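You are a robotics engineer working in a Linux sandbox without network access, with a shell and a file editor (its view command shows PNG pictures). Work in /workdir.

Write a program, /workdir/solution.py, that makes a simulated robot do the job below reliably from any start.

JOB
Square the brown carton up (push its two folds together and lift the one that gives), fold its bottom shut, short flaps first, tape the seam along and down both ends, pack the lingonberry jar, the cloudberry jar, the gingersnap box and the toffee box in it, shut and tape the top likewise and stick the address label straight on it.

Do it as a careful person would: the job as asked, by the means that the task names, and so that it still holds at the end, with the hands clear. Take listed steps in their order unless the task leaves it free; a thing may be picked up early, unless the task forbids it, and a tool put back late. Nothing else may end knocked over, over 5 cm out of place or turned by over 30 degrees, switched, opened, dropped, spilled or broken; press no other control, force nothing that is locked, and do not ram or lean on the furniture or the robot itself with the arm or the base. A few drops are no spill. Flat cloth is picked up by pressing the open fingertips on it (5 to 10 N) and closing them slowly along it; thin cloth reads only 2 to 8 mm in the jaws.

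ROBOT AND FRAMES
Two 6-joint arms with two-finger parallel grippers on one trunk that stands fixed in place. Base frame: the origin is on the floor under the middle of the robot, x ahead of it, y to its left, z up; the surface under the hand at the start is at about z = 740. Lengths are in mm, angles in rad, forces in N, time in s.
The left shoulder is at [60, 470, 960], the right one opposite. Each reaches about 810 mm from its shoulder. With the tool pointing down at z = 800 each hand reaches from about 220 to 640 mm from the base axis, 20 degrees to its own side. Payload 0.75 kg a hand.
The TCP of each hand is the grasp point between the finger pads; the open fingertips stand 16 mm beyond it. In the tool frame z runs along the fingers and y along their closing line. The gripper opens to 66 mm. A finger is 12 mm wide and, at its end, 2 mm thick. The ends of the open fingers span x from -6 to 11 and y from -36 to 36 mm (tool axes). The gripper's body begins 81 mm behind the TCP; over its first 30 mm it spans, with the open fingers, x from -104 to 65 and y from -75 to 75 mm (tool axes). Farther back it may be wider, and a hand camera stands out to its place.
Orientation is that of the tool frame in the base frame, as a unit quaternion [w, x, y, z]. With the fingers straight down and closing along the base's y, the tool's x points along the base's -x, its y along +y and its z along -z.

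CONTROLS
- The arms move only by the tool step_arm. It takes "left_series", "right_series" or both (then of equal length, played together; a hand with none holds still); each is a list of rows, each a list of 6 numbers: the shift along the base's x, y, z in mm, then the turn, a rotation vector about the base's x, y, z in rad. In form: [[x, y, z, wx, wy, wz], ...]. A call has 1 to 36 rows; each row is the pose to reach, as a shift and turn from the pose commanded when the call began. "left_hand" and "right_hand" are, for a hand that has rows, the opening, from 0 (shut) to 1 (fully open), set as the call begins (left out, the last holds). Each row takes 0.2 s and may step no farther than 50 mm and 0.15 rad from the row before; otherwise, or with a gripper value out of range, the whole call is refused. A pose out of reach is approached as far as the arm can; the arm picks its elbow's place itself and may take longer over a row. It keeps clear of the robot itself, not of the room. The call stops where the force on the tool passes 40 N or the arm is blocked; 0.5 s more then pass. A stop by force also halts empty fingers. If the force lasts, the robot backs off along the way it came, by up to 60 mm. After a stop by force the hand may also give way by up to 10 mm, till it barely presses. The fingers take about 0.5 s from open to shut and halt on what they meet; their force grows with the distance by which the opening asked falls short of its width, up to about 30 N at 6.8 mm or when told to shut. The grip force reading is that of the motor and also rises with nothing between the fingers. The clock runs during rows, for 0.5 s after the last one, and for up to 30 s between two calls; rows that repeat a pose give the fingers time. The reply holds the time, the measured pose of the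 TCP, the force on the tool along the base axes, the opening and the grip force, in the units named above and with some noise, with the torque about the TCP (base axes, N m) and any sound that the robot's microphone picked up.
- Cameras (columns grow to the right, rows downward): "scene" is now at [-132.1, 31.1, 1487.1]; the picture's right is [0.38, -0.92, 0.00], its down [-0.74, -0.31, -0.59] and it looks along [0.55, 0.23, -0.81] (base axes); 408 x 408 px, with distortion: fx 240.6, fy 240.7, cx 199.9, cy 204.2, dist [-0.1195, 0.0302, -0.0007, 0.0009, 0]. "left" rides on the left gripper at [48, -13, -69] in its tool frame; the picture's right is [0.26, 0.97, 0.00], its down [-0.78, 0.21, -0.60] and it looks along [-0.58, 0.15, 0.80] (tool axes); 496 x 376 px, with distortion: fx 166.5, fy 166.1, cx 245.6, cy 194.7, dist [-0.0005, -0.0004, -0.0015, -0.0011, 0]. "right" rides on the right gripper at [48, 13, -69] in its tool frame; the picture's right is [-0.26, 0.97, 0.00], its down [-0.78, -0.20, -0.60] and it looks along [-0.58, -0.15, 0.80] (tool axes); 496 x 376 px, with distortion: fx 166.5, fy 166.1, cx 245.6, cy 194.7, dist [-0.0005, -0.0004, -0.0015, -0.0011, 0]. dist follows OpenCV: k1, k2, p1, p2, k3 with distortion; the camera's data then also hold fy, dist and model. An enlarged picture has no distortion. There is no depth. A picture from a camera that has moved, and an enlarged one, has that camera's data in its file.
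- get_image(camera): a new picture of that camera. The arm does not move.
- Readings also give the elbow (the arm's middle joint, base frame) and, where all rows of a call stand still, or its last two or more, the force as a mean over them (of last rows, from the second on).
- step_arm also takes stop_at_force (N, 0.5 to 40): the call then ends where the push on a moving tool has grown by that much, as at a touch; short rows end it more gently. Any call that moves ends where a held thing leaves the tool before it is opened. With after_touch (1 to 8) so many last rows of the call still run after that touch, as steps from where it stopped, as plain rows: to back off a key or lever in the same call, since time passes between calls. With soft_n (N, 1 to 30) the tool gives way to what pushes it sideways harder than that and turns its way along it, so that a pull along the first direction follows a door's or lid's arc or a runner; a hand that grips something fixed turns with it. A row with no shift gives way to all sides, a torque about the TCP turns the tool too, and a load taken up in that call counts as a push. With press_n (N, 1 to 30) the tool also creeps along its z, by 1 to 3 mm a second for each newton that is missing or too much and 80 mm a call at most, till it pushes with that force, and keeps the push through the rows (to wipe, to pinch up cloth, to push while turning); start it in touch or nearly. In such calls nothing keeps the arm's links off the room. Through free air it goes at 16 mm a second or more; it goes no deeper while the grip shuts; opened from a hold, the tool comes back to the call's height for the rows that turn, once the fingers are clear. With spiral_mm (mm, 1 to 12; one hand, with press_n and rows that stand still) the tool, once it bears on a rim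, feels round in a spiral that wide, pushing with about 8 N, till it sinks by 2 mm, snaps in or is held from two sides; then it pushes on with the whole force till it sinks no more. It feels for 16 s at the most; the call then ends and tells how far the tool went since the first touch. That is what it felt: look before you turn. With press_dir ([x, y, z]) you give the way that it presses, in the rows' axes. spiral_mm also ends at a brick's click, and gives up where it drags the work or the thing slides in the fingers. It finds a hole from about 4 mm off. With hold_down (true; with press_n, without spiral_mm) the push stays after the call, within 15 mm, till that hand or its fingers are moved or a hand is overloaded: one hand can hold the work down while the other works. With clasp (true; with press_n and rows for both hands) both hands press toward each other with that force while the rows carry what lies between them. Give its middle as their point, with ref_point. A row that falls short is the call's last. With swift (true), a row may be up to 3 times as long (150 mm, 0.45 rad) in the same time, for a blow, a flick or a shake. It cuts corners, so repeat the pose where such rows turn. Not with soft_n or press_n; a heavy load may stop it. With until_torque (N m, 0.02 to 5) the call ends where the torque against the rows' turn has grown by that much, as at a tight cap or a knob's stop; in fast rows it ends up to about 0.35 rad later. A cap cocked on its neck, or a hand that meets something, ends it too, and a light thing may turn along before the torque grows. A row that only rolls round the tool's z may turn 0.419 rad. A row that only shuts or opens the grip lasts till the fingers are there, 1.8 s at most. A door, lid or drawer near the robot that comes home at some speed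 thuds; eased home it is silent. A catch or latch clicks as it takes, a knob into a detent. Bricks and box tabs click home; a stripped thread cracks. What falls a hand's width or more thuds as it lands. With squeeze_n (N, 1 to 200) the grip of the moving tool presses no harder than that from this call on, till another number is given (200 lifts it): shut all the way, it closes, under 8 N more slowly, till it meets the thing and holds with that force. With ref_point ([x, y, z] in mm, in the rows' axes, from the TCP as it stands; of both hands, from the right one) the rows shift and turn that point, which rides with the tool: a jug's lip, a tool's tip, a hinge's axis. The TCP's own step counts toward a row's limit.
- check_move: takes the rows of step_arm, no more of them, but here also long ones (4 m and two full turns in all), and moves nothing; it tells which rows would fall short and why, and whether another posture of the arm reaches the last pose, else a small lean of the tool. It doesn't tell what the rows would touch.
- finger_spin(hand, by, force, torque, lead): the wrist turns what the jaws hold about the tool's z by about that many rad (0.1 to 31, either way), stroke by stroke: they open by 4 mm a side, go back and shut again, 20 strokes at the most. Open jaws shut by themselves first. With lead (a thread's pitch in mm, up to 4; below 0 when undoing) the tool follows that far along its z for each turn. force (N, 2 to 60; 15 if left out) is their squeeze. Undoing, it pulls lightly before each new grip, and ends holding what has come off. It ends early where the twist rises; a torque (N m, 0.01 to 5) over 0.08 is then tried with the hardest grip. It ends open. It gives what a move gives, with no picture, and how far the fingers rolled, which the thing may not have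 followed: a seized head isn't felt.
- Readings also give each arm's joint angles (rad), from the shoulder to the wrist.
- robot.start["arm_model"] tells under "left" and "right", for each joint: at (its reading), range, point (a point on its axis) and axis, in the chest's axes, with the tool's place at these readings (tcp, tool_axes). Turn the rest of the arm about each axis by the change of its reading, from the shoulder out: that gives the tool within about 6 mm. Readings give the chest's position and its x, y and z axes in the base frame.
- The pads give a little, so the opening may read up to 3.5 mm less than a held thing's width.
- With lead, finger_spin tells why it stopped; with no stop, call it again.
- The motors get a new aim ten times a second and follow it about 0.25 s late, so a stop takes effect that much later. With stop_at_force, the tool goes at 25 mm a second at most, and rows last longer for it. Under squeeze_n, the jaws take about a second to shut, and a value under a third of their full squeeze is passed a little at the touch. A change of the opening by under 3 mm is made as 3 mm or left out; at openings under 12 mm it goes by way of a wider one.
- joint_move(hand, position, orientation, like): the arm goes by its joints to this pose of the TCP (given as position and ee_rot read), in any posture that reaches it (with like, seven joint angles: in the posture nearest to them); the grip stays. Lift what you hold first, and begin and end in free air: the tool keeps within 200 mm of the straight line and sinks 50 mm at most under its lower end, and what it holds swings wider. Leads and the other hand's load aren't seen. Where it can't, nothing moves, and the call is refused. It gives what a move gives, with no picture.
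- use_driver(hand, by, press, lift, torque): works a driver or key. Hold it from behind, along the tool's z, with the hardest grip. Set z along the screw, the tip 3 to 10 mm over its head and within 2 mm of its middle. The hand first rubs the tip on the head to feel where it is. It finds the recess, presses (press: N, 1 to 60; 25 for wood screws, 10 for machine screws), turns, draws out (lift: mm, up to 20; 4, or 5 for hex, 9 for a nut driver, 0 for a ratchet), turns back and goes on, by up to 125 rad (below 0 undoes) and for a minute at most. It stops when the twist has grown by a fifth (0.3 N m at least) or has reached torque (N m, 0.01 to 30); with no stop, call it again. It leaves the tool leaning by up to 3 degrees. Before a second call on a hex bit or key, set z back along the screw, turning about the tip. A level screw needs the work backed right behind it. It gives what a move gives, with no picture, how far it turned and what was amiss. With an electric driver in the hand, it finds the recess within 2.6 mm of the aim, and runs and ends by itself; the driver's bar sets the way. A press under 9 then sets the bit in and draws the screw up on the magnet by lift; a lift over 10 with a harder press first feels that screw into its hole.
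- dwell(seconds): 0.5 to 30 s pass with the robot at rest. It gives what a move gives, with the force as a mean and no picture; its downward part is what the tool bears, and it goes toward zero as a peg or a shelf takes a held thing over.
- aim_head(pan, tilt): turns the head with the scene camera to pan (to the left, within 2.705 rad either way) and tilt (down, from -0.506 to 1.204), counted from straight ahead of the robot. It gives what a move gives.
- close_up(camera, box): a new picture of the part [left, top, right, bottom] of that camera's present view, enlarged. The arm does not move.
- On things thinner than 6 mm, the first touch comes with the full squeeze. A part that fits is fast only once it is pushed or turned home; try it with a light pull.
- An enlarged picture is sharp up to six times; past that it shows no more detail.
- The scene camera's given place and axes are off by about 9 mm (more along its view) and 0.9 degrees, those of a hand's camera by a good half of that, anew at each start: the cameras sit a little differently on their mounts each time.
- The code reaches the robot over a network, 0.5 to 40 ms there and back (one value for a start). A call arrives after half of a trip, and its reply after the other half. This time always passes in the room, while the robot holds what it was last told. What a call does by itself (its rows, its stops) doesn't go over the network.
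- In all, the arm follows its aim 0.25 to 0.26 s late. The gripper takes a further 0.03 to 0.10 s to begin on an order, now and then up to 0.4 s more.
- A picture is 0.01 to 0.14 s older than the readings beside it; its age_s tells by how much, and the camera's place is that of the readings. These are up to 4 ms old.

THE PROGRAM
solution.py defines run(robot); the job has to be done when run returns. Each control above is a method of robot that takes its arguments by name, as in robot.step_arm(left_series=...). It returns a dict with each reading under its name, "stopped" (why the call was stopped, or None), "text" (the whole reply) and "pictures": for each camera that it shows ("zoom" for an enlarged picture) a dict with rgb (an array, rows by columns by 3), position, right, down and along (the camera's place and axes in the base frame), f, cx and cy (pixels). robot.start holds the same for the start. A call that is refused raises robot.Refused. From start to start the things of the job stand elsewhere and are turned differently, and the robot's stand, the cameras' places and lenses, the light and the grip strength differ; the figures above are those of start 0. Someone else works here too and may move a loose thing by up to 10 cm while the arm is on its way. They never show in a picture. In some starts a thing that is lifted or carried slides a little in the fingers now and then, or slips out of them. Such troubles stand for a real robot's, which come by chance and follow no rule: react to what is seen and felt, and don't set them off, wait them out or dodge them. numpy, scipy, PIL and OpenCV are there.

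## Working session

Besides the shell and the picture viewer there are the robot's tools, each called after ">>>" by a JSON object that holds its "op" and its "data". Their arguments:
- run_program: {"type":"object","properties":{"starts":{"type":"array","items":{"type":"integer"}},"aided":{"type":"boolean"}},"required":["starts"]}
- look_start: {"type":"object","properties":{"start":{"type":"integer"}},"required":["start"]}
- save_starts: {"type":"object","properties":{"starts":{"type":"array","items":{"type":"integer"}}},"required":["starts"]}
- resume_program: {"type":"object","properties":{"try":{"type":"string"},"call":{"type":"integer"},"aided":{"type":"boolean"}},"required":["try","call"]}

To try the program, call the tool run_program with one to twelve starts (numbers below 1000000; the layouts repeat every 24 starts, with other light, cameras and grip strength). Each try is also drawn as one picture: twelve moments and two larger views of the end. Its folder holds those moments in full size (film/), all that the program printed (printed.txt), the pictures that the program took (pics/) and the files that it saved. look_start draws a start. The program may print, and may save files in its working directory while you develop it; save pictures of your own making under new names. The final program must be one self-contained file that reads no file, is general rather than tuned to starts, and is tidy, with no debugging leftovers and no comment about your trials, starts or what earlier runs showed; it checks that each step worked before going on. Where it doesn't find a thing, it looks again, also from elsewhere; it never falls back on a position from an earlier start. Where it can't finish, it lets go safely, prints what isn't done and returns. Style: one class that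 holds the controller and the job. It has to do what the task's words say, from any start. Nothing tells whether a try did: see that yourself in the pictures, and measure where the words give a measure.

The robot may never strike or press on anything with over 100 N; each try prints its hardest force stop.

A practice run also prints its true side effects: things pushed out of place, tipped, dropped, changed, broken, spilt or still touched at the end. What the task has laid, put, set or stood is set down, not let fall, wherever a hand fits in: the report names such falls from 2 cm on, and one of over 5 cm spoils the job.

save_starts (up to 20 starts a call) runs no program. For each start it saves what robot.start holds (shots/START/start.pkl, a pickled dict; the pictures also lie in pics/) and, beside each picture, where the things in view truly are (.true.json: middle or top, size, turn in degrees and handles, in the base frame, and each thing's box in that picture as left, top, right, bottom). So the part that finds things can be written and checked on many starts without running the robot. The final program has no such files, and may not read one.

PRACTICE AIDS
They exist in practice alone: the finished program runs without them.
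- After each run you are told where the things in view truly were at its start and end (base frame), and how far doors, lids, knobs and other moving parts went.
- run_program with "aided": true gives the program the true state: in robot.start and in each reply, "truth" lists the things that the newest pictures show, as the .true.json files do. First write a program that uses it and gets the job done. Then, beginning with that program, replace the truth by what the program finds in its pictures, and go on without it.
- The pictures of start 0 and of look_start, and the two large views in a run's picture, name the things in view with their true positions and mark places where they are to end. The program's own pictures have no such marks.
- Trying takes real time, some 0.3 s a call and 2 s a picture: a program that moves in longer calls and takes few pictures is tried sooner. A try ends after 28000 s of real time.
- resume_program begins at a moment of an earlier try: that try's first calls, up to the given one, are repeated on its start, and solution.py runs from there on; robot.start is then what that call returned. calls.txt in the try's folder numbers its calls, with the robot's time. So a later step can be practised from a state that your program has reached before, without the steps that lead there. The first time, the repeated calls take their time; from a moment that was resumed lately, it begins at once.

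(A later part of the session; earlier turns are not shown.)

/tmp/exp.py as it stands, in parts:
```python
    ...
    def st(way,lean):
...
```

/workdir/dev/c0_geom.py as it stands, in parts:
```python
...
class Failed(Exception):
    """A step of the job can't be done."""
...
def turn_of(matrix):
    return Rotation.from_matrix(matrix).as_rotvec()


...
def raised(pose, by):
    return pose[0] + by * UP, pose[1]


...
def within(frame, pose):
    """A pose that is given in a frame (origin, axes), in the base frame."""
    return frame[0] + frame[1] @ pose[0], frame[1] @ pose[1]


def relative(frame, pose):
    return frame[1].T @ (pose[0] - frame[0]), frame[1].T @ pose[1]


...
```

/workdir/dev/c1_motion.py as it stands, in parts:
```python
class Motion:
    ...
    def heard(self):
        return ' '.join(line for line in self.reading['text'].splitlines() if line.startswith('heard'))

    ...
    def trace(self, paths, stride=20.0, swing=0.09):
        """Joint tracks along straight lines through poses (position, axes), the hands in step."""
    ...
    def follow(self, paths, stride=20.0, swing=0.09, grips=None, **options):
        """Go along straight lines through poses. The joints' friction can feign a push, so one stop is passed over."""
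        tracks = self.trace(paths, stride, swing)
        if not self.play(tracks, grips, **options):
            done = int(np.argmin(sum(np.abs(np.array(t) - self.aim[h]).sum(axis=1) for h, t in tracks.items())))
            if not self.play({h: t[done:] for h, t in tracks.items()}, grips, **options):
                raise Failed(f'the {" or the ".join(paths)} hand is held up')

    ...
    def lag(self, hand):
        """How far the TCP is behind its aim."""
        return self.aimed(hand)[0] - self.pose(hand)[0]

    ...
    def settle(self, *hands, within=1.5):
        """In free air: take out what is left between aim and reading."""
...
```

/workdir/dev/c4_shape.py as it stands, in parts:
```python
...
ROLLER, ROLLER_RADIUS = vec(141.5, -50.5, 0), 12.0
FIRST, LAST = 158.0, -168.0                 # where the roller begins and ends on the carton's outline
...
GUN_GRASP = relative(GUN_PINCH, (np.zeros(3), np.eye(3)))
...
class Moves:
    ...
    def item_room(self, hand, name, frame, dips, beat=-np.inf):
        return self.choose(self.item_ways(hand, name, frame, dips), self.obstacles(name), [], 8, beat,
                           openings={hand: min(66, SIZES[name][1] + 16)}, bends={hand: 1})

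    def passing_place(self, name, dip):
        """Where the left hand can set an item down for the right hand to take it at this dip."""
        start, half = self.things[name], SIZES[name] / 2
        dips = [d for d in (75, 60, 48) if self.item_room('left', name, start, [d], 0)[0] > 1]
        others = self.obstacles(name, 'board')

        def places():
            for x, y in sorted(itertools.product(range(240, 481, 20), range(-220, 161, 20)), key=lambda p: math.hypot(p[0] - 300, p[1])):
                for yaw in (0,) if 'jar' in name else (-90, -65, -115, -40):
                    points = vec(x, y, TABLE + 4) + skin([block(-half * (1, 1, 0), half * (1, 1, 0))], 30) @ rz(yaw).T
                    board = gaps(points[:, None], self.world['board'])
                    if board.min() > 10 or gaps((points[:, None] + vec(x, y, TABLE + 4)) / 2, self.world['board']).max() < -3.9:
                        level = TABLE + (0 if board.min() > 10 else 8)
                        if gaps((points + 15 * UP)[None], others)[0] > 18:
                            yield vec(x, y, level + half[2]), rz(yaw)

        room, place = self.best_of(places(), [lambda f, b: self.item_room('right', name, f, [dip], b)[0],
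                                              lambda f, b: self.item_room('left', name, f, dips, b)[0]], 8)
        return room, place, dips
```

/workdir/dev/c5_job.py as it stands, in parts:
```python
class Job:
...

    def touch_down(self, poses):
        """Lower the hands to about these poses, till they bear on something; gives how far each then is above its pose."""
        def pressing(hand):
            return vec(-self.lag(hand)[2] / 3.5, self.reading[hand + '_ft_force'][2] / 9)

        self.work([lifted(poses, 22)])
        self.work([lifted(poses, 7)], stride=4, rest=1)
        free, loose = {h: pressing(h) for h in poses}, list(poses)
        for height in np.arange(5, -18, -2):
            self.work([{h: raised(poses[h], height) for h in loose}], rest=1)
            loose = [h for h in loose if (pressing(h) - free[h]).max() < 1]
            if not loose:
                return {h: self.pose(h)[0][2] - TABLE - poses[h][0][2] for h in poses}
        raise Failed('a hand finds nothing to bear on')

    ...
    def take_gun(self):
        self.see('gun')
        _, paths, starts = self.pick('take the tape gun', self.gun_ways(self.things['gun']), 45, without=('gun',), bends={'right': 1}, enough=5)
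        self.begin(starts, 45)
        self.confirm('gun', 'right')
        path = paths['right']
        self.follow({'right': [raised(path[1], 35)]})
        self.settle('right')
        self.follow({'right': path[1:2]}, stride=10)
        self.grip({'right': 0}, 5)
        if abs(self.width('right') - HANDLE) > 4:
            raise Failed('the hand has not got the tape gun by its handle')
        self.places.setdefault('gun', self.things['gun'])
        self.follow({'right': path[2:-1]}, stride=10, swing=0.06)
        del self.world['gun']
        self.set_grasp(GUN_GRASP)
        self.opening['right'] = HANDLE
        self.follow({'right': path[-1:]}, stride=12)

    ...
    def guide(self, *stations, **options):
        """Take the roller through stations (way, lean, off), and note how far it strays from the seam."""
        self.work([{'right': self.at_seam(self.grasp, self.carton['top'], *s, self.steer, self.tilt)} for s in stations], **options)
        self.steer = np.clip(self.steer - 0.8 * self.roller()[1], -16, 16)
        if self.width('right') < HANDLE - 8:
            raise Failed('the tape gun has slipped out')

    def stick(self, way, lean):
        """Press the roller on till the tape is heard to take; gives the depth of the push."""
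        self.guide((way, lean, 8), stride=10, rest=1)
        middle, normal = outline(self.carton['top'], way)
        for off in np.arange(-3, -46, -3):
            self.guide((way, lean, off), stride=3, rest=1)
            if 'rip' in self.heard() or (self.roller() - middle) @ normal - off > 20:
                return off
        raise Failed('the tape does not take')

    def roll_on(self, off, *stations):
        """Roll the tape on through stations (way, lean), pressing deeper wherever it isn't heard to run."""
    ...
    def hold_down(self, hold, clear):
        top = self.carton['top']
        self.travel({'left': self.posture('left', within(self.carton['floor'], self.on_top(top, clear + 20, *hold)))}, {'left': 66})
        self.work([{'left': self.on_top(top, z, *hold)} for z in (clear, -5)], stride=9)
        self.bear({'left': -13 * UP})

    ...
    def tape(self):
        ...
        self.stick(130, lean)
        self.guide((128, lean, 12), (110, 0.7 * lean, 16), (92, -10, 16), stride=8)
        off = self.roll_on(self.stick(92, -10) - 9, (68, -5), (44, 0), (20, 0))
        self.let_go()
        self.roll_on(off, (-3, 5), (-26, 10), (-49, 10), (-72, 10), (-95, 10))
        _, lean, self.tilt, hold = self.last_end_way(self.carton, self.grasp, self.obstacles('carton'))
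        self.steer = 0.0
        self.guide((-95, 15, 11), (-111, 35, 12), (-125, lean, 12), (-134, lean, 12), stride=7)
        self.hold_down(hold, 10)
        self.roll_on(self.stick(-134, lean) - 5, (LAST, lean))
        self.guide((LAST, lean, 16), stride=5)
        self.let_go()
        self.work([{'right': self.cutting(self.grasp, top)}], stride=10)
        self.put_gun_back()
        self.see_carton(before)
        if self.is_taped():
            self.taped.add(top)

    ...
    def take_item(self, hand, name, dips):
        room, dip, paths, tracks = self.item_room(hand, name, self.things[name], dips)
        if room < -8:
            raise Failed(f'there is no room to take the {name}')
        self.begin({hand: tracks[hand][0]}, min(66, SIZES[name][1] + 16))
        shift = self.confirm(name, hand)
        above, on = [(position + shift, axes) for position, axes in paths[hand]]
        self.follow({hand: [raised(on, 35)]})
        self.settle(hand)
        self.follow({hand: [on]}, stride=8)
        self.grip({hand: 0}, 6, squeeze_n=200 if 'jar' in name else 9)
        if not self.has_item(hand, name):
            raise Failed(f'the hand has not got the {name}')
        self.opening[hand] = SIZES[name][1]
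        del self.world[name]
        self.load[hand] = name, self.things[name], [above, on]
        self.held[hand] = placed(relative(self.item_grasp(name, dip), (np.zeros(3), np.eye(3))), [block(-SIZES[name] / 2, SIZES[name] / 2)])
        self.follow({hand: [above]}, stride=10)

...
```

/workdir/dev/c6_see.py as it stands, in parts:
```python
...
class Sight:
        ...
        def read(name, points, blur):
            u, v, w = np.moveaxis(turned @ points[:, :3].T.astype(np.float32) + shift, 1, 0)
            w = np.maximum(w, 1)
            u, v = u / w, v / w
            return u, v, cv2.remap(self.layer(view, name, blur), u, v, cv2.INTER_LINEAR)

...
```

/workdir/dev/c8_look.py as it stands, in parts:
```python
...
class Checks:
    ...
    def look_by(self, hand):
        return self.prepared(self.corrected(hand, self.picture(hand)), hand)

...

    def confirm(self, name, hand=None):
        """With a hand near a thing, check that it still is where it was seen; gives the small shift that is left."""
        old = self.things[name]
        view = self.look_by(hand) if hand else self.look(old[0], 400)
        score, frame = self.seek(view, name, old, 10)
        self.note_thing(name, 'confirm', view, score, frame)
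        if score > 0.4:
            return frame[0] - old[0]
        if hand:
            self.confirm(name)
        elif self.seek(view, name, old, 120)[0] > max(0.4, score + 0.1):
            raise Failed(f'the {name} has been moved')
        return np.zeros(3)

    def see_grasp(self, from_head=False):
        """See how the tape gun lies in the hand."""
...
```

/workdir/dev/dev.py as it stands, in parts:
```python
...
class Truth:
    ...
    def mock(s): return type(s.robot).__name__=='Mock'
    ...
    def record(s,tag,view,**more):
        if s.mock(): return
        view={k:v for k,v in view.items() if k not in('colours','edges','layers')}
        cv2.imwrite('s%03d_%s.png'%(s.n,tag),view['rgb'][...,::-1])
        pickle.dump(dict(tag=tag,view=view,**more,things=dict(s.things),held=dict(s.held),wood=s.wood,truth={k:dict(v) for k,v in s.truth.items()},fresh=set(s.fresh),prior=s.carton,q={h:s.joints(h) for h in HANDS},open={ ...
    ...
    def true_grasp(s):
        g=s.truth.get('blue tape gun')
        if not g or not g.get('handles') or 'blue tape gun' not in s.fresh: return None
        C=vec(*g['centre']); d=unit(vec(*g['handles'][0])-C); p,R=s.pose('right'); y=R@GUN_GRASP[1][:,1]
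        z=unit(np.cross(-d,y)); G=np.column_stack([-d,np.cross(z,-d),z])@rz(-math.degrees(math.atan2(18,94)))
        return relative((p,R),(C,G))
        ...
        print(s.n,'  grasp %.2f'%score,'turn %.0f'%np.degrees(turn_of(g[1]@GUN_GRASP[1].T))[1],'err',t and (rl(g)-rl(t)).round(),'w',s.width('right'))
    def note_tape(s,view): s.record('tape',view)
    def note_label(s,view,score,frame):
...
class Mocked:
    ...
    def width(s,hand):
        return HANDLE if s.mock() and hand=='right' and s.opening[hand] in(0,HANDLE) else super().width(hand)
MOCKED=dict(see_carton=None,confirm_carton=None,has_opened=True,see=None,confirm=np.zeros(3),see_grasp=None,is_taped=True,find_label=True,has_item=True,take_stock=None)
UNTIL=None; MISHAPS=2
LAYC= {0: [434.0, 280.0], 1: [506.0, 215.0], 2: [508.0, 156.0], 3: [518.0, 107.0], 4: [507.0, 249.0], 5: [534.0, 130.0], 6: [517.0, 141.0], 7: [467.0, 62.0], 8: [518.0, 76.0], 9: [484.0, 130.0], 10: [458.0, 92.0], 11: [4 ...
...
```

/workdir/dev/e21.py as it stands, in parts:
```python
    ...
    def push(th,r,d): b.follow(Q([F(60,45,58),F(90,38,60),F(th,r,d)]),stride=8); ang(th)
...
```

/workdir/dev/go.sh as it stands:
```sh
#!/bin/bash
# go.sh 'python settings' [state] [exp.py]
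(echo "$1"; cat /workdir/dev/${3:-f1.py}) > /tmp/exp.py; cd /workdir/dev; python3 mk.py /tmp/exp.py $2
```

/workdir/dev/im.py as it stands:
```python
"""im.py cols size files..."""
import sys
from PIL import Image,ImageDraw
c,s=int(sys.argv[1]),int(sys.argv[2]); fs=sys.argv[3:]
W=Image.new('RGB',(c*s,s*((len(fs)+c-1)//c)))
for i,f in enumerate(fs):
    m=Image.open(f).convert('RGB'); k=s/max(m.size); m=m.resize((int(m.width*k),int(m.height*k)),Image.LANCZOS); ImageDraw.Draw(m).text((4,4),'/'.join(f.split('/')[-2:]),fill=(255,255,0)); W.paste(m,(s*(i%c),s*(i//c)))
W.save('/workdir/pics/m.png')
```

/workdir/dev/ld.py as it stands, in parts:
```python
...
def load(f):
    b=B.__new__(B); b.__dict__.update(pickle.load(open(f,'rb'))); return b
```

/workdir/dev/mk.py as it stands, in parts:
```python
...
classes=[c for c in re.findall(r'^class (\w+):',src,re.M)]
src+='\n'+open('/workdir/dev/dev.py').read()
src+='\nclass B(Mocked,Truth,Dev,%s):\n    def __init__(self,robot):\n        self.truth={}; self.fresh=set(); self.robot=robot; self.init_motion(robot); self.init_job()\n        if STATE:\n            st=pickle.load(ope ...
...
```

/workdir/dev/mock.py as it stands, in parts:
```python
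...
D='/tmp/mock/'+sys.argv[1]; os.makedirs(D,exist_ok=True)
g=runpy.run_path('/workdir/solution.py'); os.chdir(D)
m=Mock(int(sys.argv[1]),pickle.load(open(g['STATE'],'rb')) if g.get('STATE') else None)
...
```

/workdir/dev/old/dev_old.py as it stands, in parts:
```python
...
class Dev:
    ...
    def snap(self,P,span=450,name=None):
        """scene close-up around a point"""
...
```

```bash
cd /workdir/dev; sed -n '/== 415/,$p' ../runs/087_start101/log.txt | cut -c1-150 | head -32; echo; grep -n -B12 -A8 "not got" ../runs/087_start104/log.txt | cut -c1-150
```

```text
== 415 pack 747s cpu 68
416    see15 ginger 0.82 [276.  36.] [ 1. -1.  0.] 0 tilt 0
418    confirm ginger 0.68 [277.  38.] [2. 0. 0.] -1 tilt 0
Mishap: the hand has not got the gingersnap box.
EXC KeyError('mishaps') [('run', 2539), ('run', 2557), ('run', 1906), ('do_job', 1892), ('let_everything_go', 2515)]

55-305    see15 ginger 0.80 [408. 152.] [ 0. -0.  0.] 0 tilt 0
56-307    confirm ginger 0.57 [408. 154.] [1. 1. 0.] 0 tilt 0
57-318    set ginger left [-201.   49.   20.] -38 tilt 0
58-320 632s carton 450 0.60 [ 363. -143.] -52 lean 93 [-67.   1. -58.  -0.] | err [2. 2.] 0 tilt 90 lean 93 [-66.  -1. -60.   1.]
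59-== 320 pack 632s cpu 80
60-321    see15 ginger 0.81 [278.  44.] [ 1. -2.  0.] 0 tilt 0
61-323    confirm ginger 0.65 [278.  44.] [ 1. -2.  0.] 0 tilt 0
62-337    set ginger right [57. -8. 27.] 86 tilt 0
63-340 676s carton 450 0.62 [ 363. -143.] -52 lean 93 [-67.   1. -58.  -0.] | err [2. 2.] 0 tilt 90 lean 93 [-66.  -1. -60.   1.]
64-== 340 pack 676s cpu 82
65-341    see15 toffee 0.81 [412. 262.] [-0. -0.  0.] 0 tilt 0
66-343    confirm toffee 0.55 [413. 263.] [1. 0. 0.] 0 tilt 0
67:Mishap: the hand has not got the toffee box.
68-357 705s carton 450 0.61 [ 363. -143.] -52 lean 93 [-67.   1. -58.   0.] | err [2. 2.] 0 tilt 90 lean 93 [-66.  -1. -60.   1.]
69-358    see15 gun 0.80 [ 431. -528.] [-0.  1.  0.] 0 tilt 0
70-359    see15 label 0.85 [520.  82.] [ 2. -1.  0.] 1 tilt 0
71-360    see15 toffee 0.25 [404. 267.] [24. 54.  0.] 0 tilt 0
72-362    see150 toffee 0.81 [381. 212.] [ 1. -0.  0.] 0 tilt 0
73-363    see15 lingon 0.87 [326. 265.] [ 0. -1.  0.]  tilt 0
74-364    see15 cloudb 0.84 [321. 156.] [ 1. -1.  0.]  tilt 0
75-== 364 pack 705s cpu 84
```

```bash
cd /workdir/dev; cat tr.py | head -20; python3 tr.py 101 r 417 426 | cut -c1-170; python3 tr.py 104 l 342 352 | cut -c1-170; ls ../runs/087_start101/*mishap.png ../runs/087_start104/*mishap.png
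```

```text
"""tr.py START hand from to: trace of the newest run"""
import sys,glob,pickle
from c0_geom import *
np.set_printoptions(precision=1, suppress=True, linewidth=170)
d=sorted(glob.glob('/workdir/runs/*_start%s*'%sys.argv[1]))[-1]
for e in pickle.load(open(d+'/trace.pkl','rb')):
    if int(sys.argv[3])<=e['n']<=int(sys.argv[4]) and e['name']!='get_image':
        o=[]
        for h in [h for h in HANDS if h[0] in sys.argv[2]]:
            a=e[h]; p,R=forward(h,a['q']); pa,Ra=forward(h,a['aim']); f=e['floor']; tip=p+R@TOE
            o+=[f[1].T@(tip-f[0]),'lag',f[1].T@(pa+Ra@TOE-tip),'F',(f[1].T@a['F']).round().astype(int)]
            if 'q' in sys.argv[2]: o+=['dq',((a['aim']-a['q'])*1000).round().astype(int),np.degrees(a['q']).round().astype(int)]
        print(e['n'],*o,'STOP' if e['stop'] else '')
417 [-196.3   40.6   88.1] lag [1.4 0.3 0. ] F [-1  4  4] 
419 [-198.1   42.8   49.4] lag [ 2.4  0.2 -1.3] F [-1  1  3] 
420 [-194.9   40.6   45.6] lag [-0.7  2.4  2.5] F [ 2 -5  2] 
421 [-194.    44.8   48.4] lag [-1.6 -1.8 -0.3] F [  7 -15   0] 
422 [-198.3   52.4   40.3] lag [  2.7  -9.3 -27.2] F [ 2 -6 24] 
423 [-193.8   41.2   10.2] lag [-1.8  1.9  2.9] F [  6 -12   2] 
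342 [-291.   293.    92.9] lag [-0.9 -1.2 -1.3] F [-8 -2  2] 
344 [-292.9  291.5   51.8] lag [ 1.2  1.3 -0.1] F [0 0 5] 
345 [-287.7  293.2   51.9] lag [-4.  -0.5 -0.3] F [-11  -2   2] 
346 [-293.   292.2   51.8] lag [ 1.3  0.6 -0.2] F [11  2 -6] 
347 [-293.4  291.4   15.8] lag [1.7 1.4 0.8] F [2 1 4] 
348 [-294.1  292.2   14.1] lag [2.4 0.5 2.6] F [-4 -1  2] 
350 [-293.7  292.4   14.3] lag [2.  0.4 2.4] F [-1 -1  0] 
351 [-294.1  292.3   14.3] lag [2.4 0.5 2.3] F [-2  1  0] 
352 [-290.3  292.    48. ] lag [-1.4  0.8 -1.3] F [-2  0 -7] 
../runs/087_start101/s189_mishap.png
../runs/087_start101/s206_mishap.png
../runs/087_start101/s424_mishap.png
../runs/087_start104/s261_mishap.png
../runs/087_start104/s349_mishap.png
../runs/087_start104/s366_mishap.png
```

```bash
cd /workdir/dev; python3 - <<'EOF'
import pickle
import numpy as np
for s,a,b in ((101,419,423),(104,344,351)):
  for e in pickle.load(open('/workdir/runs/087_start%d/trace.pkl'%s,'rb')):
    h='right' if s==101 else 'left'
    if a<=e['n']<=b and e['name']=='step_arm': print(s,e['n'],e[h]['w'],np.degrees(e[h]['q']).round(),e['heard'],e['t'])
EOF
python3 im.py 2 650 ../runs/087_start101/s418_thing.png ../runs/087_start101/s424_mishap.png ../runs/087_start104/s343_thing.png ../runs/087_start104/s349_mishap.png
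```

```text
101 419 66.0 [ 66.  47.  66.   3.  62. -25.]  754.5
101 420 66.0 [ 66.  47.  66.   2.  62. -24.]  755.9
101 421 66.0 [ 66.  47.  66.   2.  63. -24.]  757.2
101 422 65.4 [ 66.  48.  67.   2.  58. -24.]  758.7
101 423 0.0 [ 66.  50.  67.   2.  58. -24.]  764.2
104 344 60.2 [ 37.  30.  99. -14.  60. 132.]  683.0
104 345 60.2 [ 37.  30.  98. -14.  60. 132.]  684.3
104 346 60.2 [ 37.  30.  99. -14.  60. 132.]  685.6
104 347 60.2 [ 37.  34. 100. -15.  55. 134.]  687.1
104 348 0.0 [ 37.  35. 100. -15.  55. 134.]  692.3
104 350 30.1 [ 37.  35. 100. -15.  55. 134.]  694.5
104 351 30.1 [ 37.  35. 100. -15.  55. 134.]  695.8
```

View /workdir/pics/m.png

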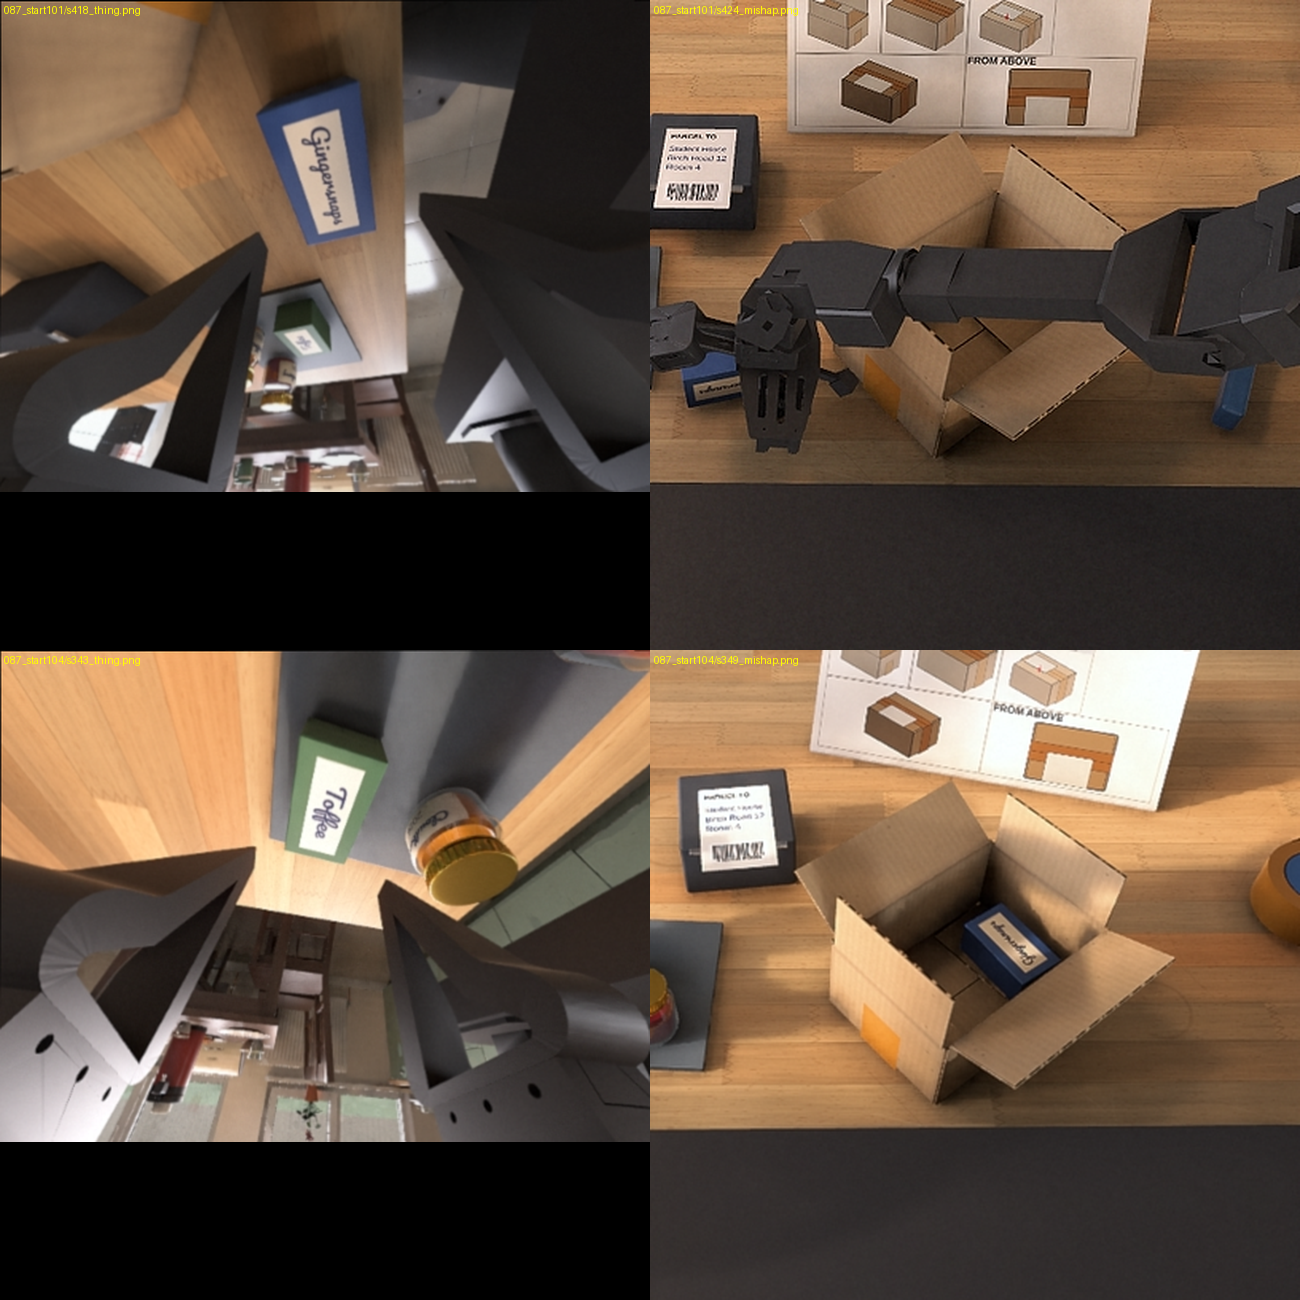

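```bash
cd /workdir/dev; ./e.sh <<'EOF'
sub('c5_job.py',"""        shift = self.confirm(name, hand)
        above, on = [(position + shift, axes) for position, axes in paths[hand]]
        self.follow({hand: [raised(on, 35)]})
        self.settle(hand)
        self.follow({hand: [on]}, stride=8)
""","""        above, on = paths[hand]
        on = self.come_down(hand, name, on)
        above = raised(on, 75)
""")
sub('c5_job.py',"""        above, on = paths[hand]
        on = self.come_down(hand, name, on)
        above = raised(on, 75)
""","""        on = self.come_down(hand, name, paths[hand][1])
        above = raised(on, 75)
""")
sub('c5_job.py',"""        self.confirm('gun', 'right')
        path = paths['right']
        self.follow({'right': [raised(path[1], 35)]})
        self.settle('right')
        self.follow({'right': path[1:2]}, stride=10)
""","""        path = paths['right']
        self.come_down('right', 'gun', path[1])
""")
sub('c5_job.py',"""    def touch_down(self, poses):""","""    def come_down(self, hand, name, pose):
        \"\"\"Lower the open hand round a thing, looking on the way whether it is still there; gives the pose reached.\"\"\"
        shift = self.confirm(name, hand)
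        self.follow({hand: [raised((pose[0] + shift, pose[1]), 36)]})
        self.settle(hand, within=2.5)
        pose = pose[0] + self.confirm(name, hand, shift), pose[1]
        self.follow({hand: [raised(pose, 33), pose]}, stride=8)
        if self.lag(hand)[2] < -12:
            raise Failed(f'the hand has come down on the {name}')
        return pose

    def touch_down(self, poses):""")
sub('c8_look.py',"""    def confirm(self, name, hand=None):
        \"\"\"With a hand near a thing, check that it still is where it was seen; gives the small shift that is left.\"\"\"""","""    def confirm(self, name, hand=None, shift=0.0):
        \"\"\"With a hand near a thing, check that it still is where it was seen; gives the small shift that is left.\"\"\"""")
sub('c8_look.py',"""            raise Failed(f'the {name} has been moved')
        return np.zeros(3)""","""            raise Failed(f'the {name} has been moved')
        return shift""")
sub('c5_job.py',"""    def stick(self, way, lean):
        \"\"\"Press the roller on till the tape is heard to take; gives the depth of the push.\"\"\"""","""    def stick(self, way, lean, most=20):
        \"\"\"Press the roller on till the tape is heard to take, or till it lags by `most`; gives the depth of the push.\"\"\"""")
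sub('c5_job.py',"normal - off > 20:","normal - off > most:")
sub('c5_job.py',"""        self.hold_down(hold, 10)
        self.roll_on(self.stick(-134, lean) - 5, (LAST, lean))""","""        self.hold_down(hold, 10)
        self.see_grasp()
        self.roll_on(self.stick(-134, lean, 11) - 4, (-151, lean), (LAST, lean))""")
sub('c4_shape.py',"""        dips = [d for d in (75, 60, 48) if self.item_room('left', name, start, [d], 0)[0] > 1]""","""        rooms = {d: self.item_room('left', name, start, [d])[0] for d in (75, 60, 48, 88)}
        dips = [d for d, room in rooms.items() if room >= min(1, max(rooms.values()))]""")
EOF
cat >> dev.py <<'EOF'
EOF
python3 - <<'EOF'
s=open('/workdir/dev/dev.py').read()
s=s.replace("""    def note_tape(s,view)""","""    def guide(s,*st,**k):
        super().guide(*st,**k)
        if not s.mock() and s.truth and SWIVEL and (st[-1][0] in(20,-95,LAST) or st[-1][0]==-134 and st[-1][2]<-5):
            keep=s.reading; heard=s.heard(); v=s.look_by('right'); t=s.true_grasp(); s.record('rc',v); s.reading=keep
            if t: print(s.n,'     at',np.round(st[-1]),heard[7:],'w',s.width('right'),'turn %.0f'%np.degrees(turn_of(t[1]@GUN_GRASP[1].T))[1],relative(s.carton['floor'],within(within(s.pose('right'),t),(ROLLER,np.eye(3))))[0].round(),'tilt',s.tilt)
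    def note_tape(s,view)""").replace("UNTIL=None; MISHAPS=2","UNTIL=None; MISHAPS=2; SWIVEL=False")
open('/workdir/dev/dev.py','w').write(s)
EOF
./go.sh 'MISHAPS=3; SWIVEL=True'; (python3 mock.py 5 v > /tmp/m5.txt 2>&1 & python3 mock.py 2 v > /tmp/m2.txt 2>&1; wait); tail -c 1500 /tmp/m5.txt; tail -c 1500 /tmp/m2.txt
```

```text
== 1 drag 0s cpu 4
== 15 square_up 24s cpu 4
== 46 stand_up 73s cpu 5
== 54 stand_up 92s cpu 6
== 62 fold_short_flaps 110s cpu 7
== 70 fold_long_flaps 134s cpu 7
== 83 tape 168s cpu 7
== 139 roll_over 318s cpu 9
== 163 stand_up 364s cpu 11
== 175 splay 393s cpu 13
== 181 pack 415s cpu 13
== 193 pack 444s cpu 14
== 204 pack 474s cpu 14
== 216 pack 503s cpu 15
== 227 pack 533s cpu 15
== 238 pack 556s cpu 16
== 249 pack 584s cpu 16
== 260 pack 606s cpu 16
== 271 fold_short_flaps 634s cpu 17
== 279 fold_long_flaps 658s cpu 17
== 290 tape 695s cpu 17
== 347 label 846s cpu 19
The carton is packed, taped and labelled.
 mock ok, 927 s
== 1 drag 0s cpu 27 plan 27
== 15 square_up 27s cpu 28
== 46 stand_up 77s cpu 28
== 54 stand_up 96s cpu 31
== 62 fold_short_flaps 114s cpu 31
== 70 fold_long_flaps 138s cpu 31
== 83 tape 172s cpu 32
== 139 roll_over 320s cpu 34
== 163 stand_up 366s cpu 36
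== 175 splay 395s cpu 38
== 181 pack 417s cpu 38
== 193 pack 446s cpu 39
== 204 pack 476s cpu 40
== 216 pack 505s cpu 40
== 227 pack 535s cpu 41
== 238 pack 558s cpu 41
== 249 pack 586s cpu 42
== 260 pack 609s cpu 42
== 271 fold_short_flaps 636s cpu 42
== 279 fold_long_flaps 660s cpu 43
== 290 tape 697s cpu 43
== 347 label 847s cpu 46
The carton is packed, taped and labelled.
 mock ok, 929 s
```

```bash
cd /workdir/dev; sed -i "s#runpy.run_path('/workdir/solution.py')#runpy.run_path(os.environ.get('SOL','/workdir/solution.py'))#" mock.py; cat > mall.sh <<'EOF'
#!/bin/bash
# mall.sh layouts...: mock on a snapshot
cp /workdir/solution.py /tmp/snap.py; mkdir -p /tmp/mall; cd /workdir/dev
for i in "$@"; do SOL=/tmp/snap.py OMP_NUM_THREADS=1 nice python3 mock.py $i v > /tmp/mall/$i.txt 2>&1; done
EOF
cat > mshow.sh <<'EOF'
#!/bin/bash
for i in "$@"; do echo "$i: $(grep -v '^== .*cpu [0-9]*$\|^The carton is' /tmp/mall/$i.txt | cut -c1-110 | tr '\n' ';' | tr -s ' ' | cut -c1-${W:-420}) $(grep -c 'stand_up' /tmp/mall/$i.txt)x $(grep '^==' /tmp/mall/$i.txt | tail -1 | cut -d' ' -f5-6)"; done
EOF
chmod +x mall.sh mshow.sh; nohup ./mall.sh $(seq 0 23) > /dev/null 2>&1 &
```

```text
(no output)
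```

>>> {"op": "run_program", "data": {"starts": [101,98,110,105], "aided": true}}

```text
start 101: the program ran to its end; ended at 219 s after 165 calls; force stops 0; side effects: none; picture: runs/090_start101/film.png
truly, at the start (base frame, mm): brown carton middle [440.0, -160.0, 742.0], turned -99.0 degrees; lingonberry jar middle [428.0, 331.0, 781.0], turned -86.0 degrees; brown carton inside top [396.0, -153.0, 813.0], turned -99.0 degrees; cloudberry jar middle [435.0, 221.0, 781.0], turned -86.0 degrees; gingersnap box middle [342.0, 325.0, 768.0], turned -86.0 degrees; toffee box middle [349.0, 215.0, 765.0], turned -86.0 degrees; address label middle [534.0, 130.0, 815.0], turned -90.0 degrees; brown carton left bottom flap middle [363.0, -117.0, 748.0], turned to 0.0 degrees (shut 90.0, open 0.0); brown carton front bottom flap middle [355.0, -147.0, 742.0], turned to 0.0 degrees (shut 90.0, open 0.0); preserve board middle [390.0, 273.0, 744.0], turned -86.0 degrees; brown carton left wall middle [445.0, -130.0, 748.0], turned to 2.0 degrees (shut 90.0, open 0.0); brown carton left top flap middle [526.0, -142.0, 748.0], turned to 0.0 degrees (shut 90.0, open 0.0); label feeder middle [560.0, 130.0, 777.0], turned -90.0 degrees; brown carton back bottom flap middle [334.0, -285.0, 751.0], turned to 0.0 degrees (shut 90.0, open 0.0); brown carton front top flap middle [526.0, -173.0, 742.0], turned to 0.0 degrees (shut 90.0, open 0.0); brown carton back wall middle [419.0, -298.0, 751.0], turned to 178.0 degrees (shut 90.0, open 0.0)
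truly, at the end (base frame, mm): brown carton middle [341.0, -167.0, 742.0], turned -45.0 degrees; lingonberry jar middle [428.0, 331.0, 781.0], turned -86.0 degrees; brown carton inside top [310.0, -198.0, 813.0], turned -45.0 degrees; cloudberry jar middle [435.0, 221.0, 781.0], turned -86.0 degrees; gingersnap box middle [342.0, 325.0, 768.0], turned -86.0 degrees; toffee box middle [349.0, 215.0, 765.0], turned -86.0 degrees; address label middle [534.0, 130.0, 815.0], turned -90.0 degrees; brown carton back bottom flap middle [328.0, -276.0, 868.0], turned to 0.0 degrees (shut 90.0, open 0.0); blue tape gun middle [430.0, -510.0, 769.0], turned 5.0 degrees; brown carton right bottom flap middle [379.0, -321.0, 804.0], turned to 0.1 degrees (shut 90.0, open 0.0); brown carton back wall middle [389.0, -215.0, 868.0], turned to 119.0 degrees (shut 90.0, open 0.0); preserve board middle [390.0, 273.0, 744.0], turned -86.0 degrees
truly, parts that move: brown carton left bottom flap turns from 90 (shut) to 0 (open) degrees: 0 at the start, 0 to 0 on the way, 0 at the end; brown carton front bottom flap turns from 90 (shut) to 0 (open) degrees: 0 at the start, 0 to 0.8 on the way, 0.7 at the end; brown carton left wall turns from 90 (shut) to 0 (open) degrees: 2 at the start, 2 to 135.1 on the way, 61 at the end; brown carton left top flap turns from 90 (shut) to 0 (open) degrees: 0 at the start, 0 to 0 on the way, 0 at the end; brown carton back bottom flap turns from 90 (shut) to 0 (open) degrees: 0 at the start, 0 to 0 on the way, 0 at the end; brown carton front top flap turns from 90 (shut) to 0 (open) degrees: 0 at the start, 0 to 1 on the way, 1 at the end; brown carton back wall turns from 90 (shut) to 0 (open) degrees: 178 at the start, 45 to 178 on the way,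 119 at the end; brown carton back top flap turns from 90 (shut) to 0 (open) degrees: 0 at the start, 0 to 0.1 on the way, 0.1 at the end
EXC KeyError('mishaps') [('run', 2564), ('run', 2582), ('run', 1926), ('do_job', 1912), ('let_everything_go', 2540)]

start 98: the program ran to its end; ended at 1073 s after 601 calls; force stops 12, the hardest at 41 N; side effects: none; picture: runs/090_start98/film.png
truly, at the start (base frame, mm): brown carton middle [416.0, -94.0, 742.0], turned -120.0 degrees; lingonberry jar middle [385.0, 278.0, 781.0], turned -95.0 degrees; brown carton inside top [377.0, -72.0, 813.0], turned -120.0 degrees; cloudberry jar middle [376.0, 168.0, 781.0], turned -95.0 degrees; gingersnap box middle [298.0, 285.0, 768.0], turned -95.0 degrees; toffee box middle [290.0, 175.0, 765.0], turned -95.0 degrees; address label middle [508.0, 156.0, 815.0], turned -106.0 degrees; preserve board middle [339.0, 226.0, 744.0], turned -95.0 degrees; label feeder middle [533.0, 149.0, 777.0], turned -106.0 degrees; brown carton left bottom flap middle [360.0, -26.0, 748.0], turned to 0.0 degrees (shut 90.0, open 0.0); brown carton front bottom flap middle [341.0, -50.0, 742.0], turned to 0.0 degrees (shut 90.0, open 0.0); brown carton back bottom flap middle [270.0, -171.0, 751.0], turned to 0.0 degrees (shut 90.0, open 0.0); brown carton left wall middle [431.0, -68.0, 748.0], turned to 2.0 degrees (shut 90.0, open 0.0); brown carton back wall middle [345.0, -215.0, 751.0], turned to 178.0 degrees (shut 90.0, open 0.0); brown carton left top flap middle [502.0, -110.0, 748.0], turned to 0.0 degrees (shut 90.0, open 0.0); brown carton front top flap middle [490.0, -138.0, 742.0], turned to 0.0 degrees (shut 90.0, open 0.0)
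truly, at the end (base frame, mm): brown carton middle [417.0, -101.0, 792.0], turned -53.0 degrees; lingonberry jar middle [385.0, 278.0, 781.0], turned -95.0 degrees; brown carton inside top [360.0, -144.0, 748.0], turned -53.0 degrees; cloudberry jar middle [376.0, 168.0, 781.0], turned -95.0 degrees; gingersnap box middle [391.0, -194.0, 768.0], turned 38.0 degrees; toffee box middle [320.0, 179.0, 765.0], turned -94.0 degrees; address label middle [508.0, 156.0, 815.0], turned -106.0 degrees; preserve board middle [339.0, 227.0, 744.0], turned -95.0 degrees; brown carton left wall middle [299.0, -63.0, 792.0], turned to 89.7 degrees (shut 90.0, open 0.0); brown carton left top flap middle [299.0, -63.0, 875.0], turned to 0.0 degrees (shut 90.0, open 0.0); label feeder middle [533.0, 149.0, 777.0], turned -106.0 degrees; brown carton left bottom flap middle [320.0, -91.0, 746.0], turned to 90.9 degrees (shut 90.0, open 0.0); brown carton front top flap middle [442.0, -82.0, 861.0], turned to -60.1 degrees (shut 90.0, open 0.0); brown carton front bottom flap middle [389.0, -122.0, 742.0], turned to 90.4 degrees (shut 90.0, open 0.0); brown carton back bottom flap middle [332.0, -166.0, 742.0], turned to 90.4 degrees (shut 90.0, open 0.0); blue tape gun middle [408.0, -444.0, 769.0], turned 8.0 degrees
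truly, parts that move: brown carton left bottom flap turns from 90 (shut) to 0 (open) degrees: 0 at the start, 0 to 146.4 on the way, 90.9 at the end; brown carton front bottom flap turns from 90 (shut) to 0 (open) degrees: 0 at the start, -1.5 to 90.9 on the way, 90.4 at the end; brown carton back bottom flap turns from 90 (shut) to 0 (open) degrees: 0 at the start, -1.5 to 90.8 on the way, 90.4 at the end; brown carton left wall turns from 90 (shut) to 0 (open) degrees: 2 at the start, 2 to 135.1 on the way, 89.7 at the end; brown carton back wall turns from 90 (shut) to 0 (open) degrees: 178 at the start, 45 to 178 on the way, 90.3 at the end; brown carton left top flap turns from 90 (shut) to 0 (open) degrees: 0 at the start, 0 to 0 on the way, 0 at the end; brown carton front top flap turns from 90 (shut) to 0 (open) degrees: 0 at the start, -105.3 to 2.2 on the way, -60.1 at the end; brown carton back top flap turns from 90 (shut) to 0 (open) degrees: 0 at the start, -112.3 to 4.2 on the way, -64.5 at the end
EXC KeyError('mishaps') [('run', 2564), ('run', 2582), ('run', 1926), ('do_job', 1912), ('let_everything_go', 2540)]

start 110: the program ran to its end; ended at 752 s after 410 calls; force stops 4, the hardest at 40 N; side effects: none; picture: runs/090_start110/film.png
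truly, at the start (base frame, mm): brown carton middle [413.0, -78.0, 742.0], turned -80.0 degrees; lingonberry jar middle [403.0, 296.0, 781.0], turned -87.0 degrees; brown carton inside top [369.0, -85.0, 813.0], turned -80.0 degrees; cloudberry jar middle [409.0, 186.0, 781.0], turned -87.0 degrees; gingersnap box middle [317.0, 292.0, 768.0], turned -87.0 degrees; toffee box middle [322.0, 182.0, 765.0], turned -87.0 degrees; address label middle [529.0, 271.0, 815.0], turned -111.0 degrees; brown carton left bottom flap middle [327.0, -62.0, 748.0], turned to 0.0 degrees (shut 90.0, open 0.0); brown carton front bottom flap middle [328.0, -92.0, 742.0], turned to 0.0 degrees (shut 90.0, open 0.0); brown carton left wall middle [408.0, -48.0, 748.0], turned to 2.0 degrees (shut 90.0, open 0.0); label feeder middle [553.0, 262.0, 777.0], turned -111.0 degrees; brown carton back bottom flap middle [352.0, -230.0, 751.0], turned to 0.0 degrees (shut 90.0, open 0.0); preserve board middle [364.0, 239.0, 744.0], turned -87.0 degrees; brown carton back wall middle [437.0, -216.0, 751.0], turned to 178.0 degrees (shut 90.0, open 0.0); brown carton left top flap middle [490.0, -35.0, 748.0], turned to 0.0 degrees (shut 90.0, open 0.0); brown carton front top flap middle [499.0, -64.0, 742.0], turned to 0.0 degrees (shut 90.0, open 0.0)
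truly, at the end (base frame, mm): brown carton middle [470.0, -84.0, 861.0], turned -82.0 degrees; lingonberry jar middle [403.0, 296.0, 781.0], turned -87.0 degrees; brown carton inside top [541.0, -74.0, 906.0], turned -82.0 degrees; cloudberry jar middle [409.0, 186.0, 781.0], turned -87.0 degrees; gingersnap box middle [317.0, 292.0, 768.0], turned -87.0 degrees; toffee box middle [322.0, 182.0, 765.0], turned -87.0 degrees; address label middle [529.0, 271.0, 815.0], turned -111.0 degrees; blue tape gun middle [395.0, -416.0, 769.0], turned 6.0 degrees
truly, parts that move: brown carton left bottom flap turns from 90 (shut) to 0 (open) degrees: 0 at the start, 0 to 155.3 on the way, 92.7 at the end; brown carton front bottom flap turns from 90 (shut) to 0 (open) degrees: 0 at the start, -3.4 to 90.7 on the way, 90.4 at the end; brown carton left wall turns from 90 (shut) to 0 (open) degrees: 2 at the start, 2 to 135 on the way, 88.2 at the end; brown carton back bottom flap turns from 90 (shut) to 0 (open) degrees: 0 at the start, -1.5 to 90.6 on the way, 90.2 at the end; brown carton back wall turns from 90 (shut) to 0 (open) degrees: 178 at the start, 45 to 178 on the way, 91.8 at the end; brown carton left top flap turns from 90 (shut) to 0 (open) degrees: 0 at the start, 0 to 0 on the way, 0 at the end; brown carton front top flap turns from 90 (shut) to 0 (open) degrees: 0 at the start, -8.4 to 7.7 on the way, -1.3 at the end; brown carton back top flap turns from 90 (shut) to 0 (open) degrees: 0 at the start, -1.2 to 9.7 on the way, -0.5 at the end
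END

start 105: the program ran to its end; ended at 485 s after 278 calls; force stops 1, the hardest at 40 N; side effects: parcel gun is still touched; picture: runs/090_start105/film.png
truly, at the start (base frame, mm): brown carton middle [360.0, -170.0, 742.0], turned -90.0 degrees; lingonberry jar middle [289.0, 81.0, 781.0], turned 88.0 degrees; brown carton inside top [315.0, -170.0, 813.0], turned -90.0 degrees; cloudberry jar middle [293.0, 191.0, 781.0], turned 88.0 degrees; gingersnap box middle [376.0, 78.0, 768.0], turned 88.0 degrees; toffee box middle [380.0, 188.0, 765.0], turned 88.0 degrees; address label middle [484.0, 130.0, 815.0], turned -90.0 degrees; brown carton left bottom flap middle [278.0, -140.0, 748.0], turned to 0.0 degrees (shut 90.0, open 0.0); brown carton left wall middle [360.0, -140.0, 748.0], turned to 2.0 degrees (shut 90.0, open 0.0); brown carton front bottom flap middle [274.0, -170.0, 742.0], turned to 0.0 degrees (shut 90.0, open 0.0); preserve board middle [333.0, 135.0, 744.0], turned 88.0 degrees; brown carton left top flap middle [442.0, -140.0, 748.0], turned to 0.0 degrees (shut 90.0, open 0.0); brown carton back bottom flap middle [274.0, -310.0, 751.0], turned to 0.0 degrees (shut 90.0, open 0.0); brown carton back wall middle [360.0, -310.0, 751.0], turned to 178.0 degrees (shut 90.0, open 0.0); brown carton front top flap middle [446.0, -170.0, 742.0], turned to 0.0 degrees (shut 90.0, open 0.0); brown carton back top flap middle [446.0, -310.0, 751.0], turned to 0.0 degrees (shut 90.0, open 0.0)
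truly, at the end (base frame, mm): brown carton middle [317.0, -193.0, 861.0], turned -39.0 degrees; lingonberry jar middle [289.0, 81.0, 781.0], turned 88.0 degrees; brown carton inside top [362.0, -137.0, 906.0], turned -39.0 degrees; cloudberry jar middle [293.0, 191.0, 781.0], turned 88.0 degrees; gingersnap box middle [376.0, 78.0, 768.0], turned 88.0 degrees; toffee box middle [380.0, 188.0, 765.0], turned 88.0 degrees; address label middle [484.0, 130.0, 815.0], turned -90.0 degrees; blue tape gun middle [276.0, -543.0, 1060.0], turned 179.0 degrees; brown carton front bottom flap middle [339.0, -165.0, 912.0], turned to 90.3 degrees (shut 90.0, open 0.0); brown carton right bottom flap middle [414.0, -178.0, 906.0], turned to 93.7 degrees (shut 90.0, open 0.0); brown carton right wall middle [441.0, -200.0, 861.0], turned to 89.8 degrees (shut 90.0, open 0.0)
truly, parts that move: brown carton left bottom flap turns from 90 (shut) to 0 (open) degrees: 0 at the start, 0 to 148.6 on the way, 93.1 at the end; brown carton left wall turns from 90 (shut) to 0 (open) degrees: 2 at the start, 2 to 135 on the way, 89.8 at the end; brown carton front bottom flap turns from 90 (shut) to 0 (open) degrees: 0 at the start, -0.6 to 90.7 on the way, 90.3 at the end; brown carton left top flap turns from 90 (shut) to 0 (open) degrees: 0 at the start, 0 to 0.4 on the way, 0.2 at the end; brown carton back bottom flap turns from 90 (shut) to 0 (open) degrees: 0 at the start, -1.4 to 90.6 on the way, 90.6 at the end; brown carton back wall turns from 90 (shut) to 0 (open) degrees: 178 at the start, 45 to 178 on the way, 90.2 at the end; brown carton front top flap turns from 90 (shut) to 0 (open) degrees: 0 at the start, -0.9 to 2.8 on the way, -0.8 at the end; brown carton back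 top flap turns from 90 (shut) to 0 (open) degrees: 0 at the start, 0 to 4.2 on the way, 1.8 at the end
END
```

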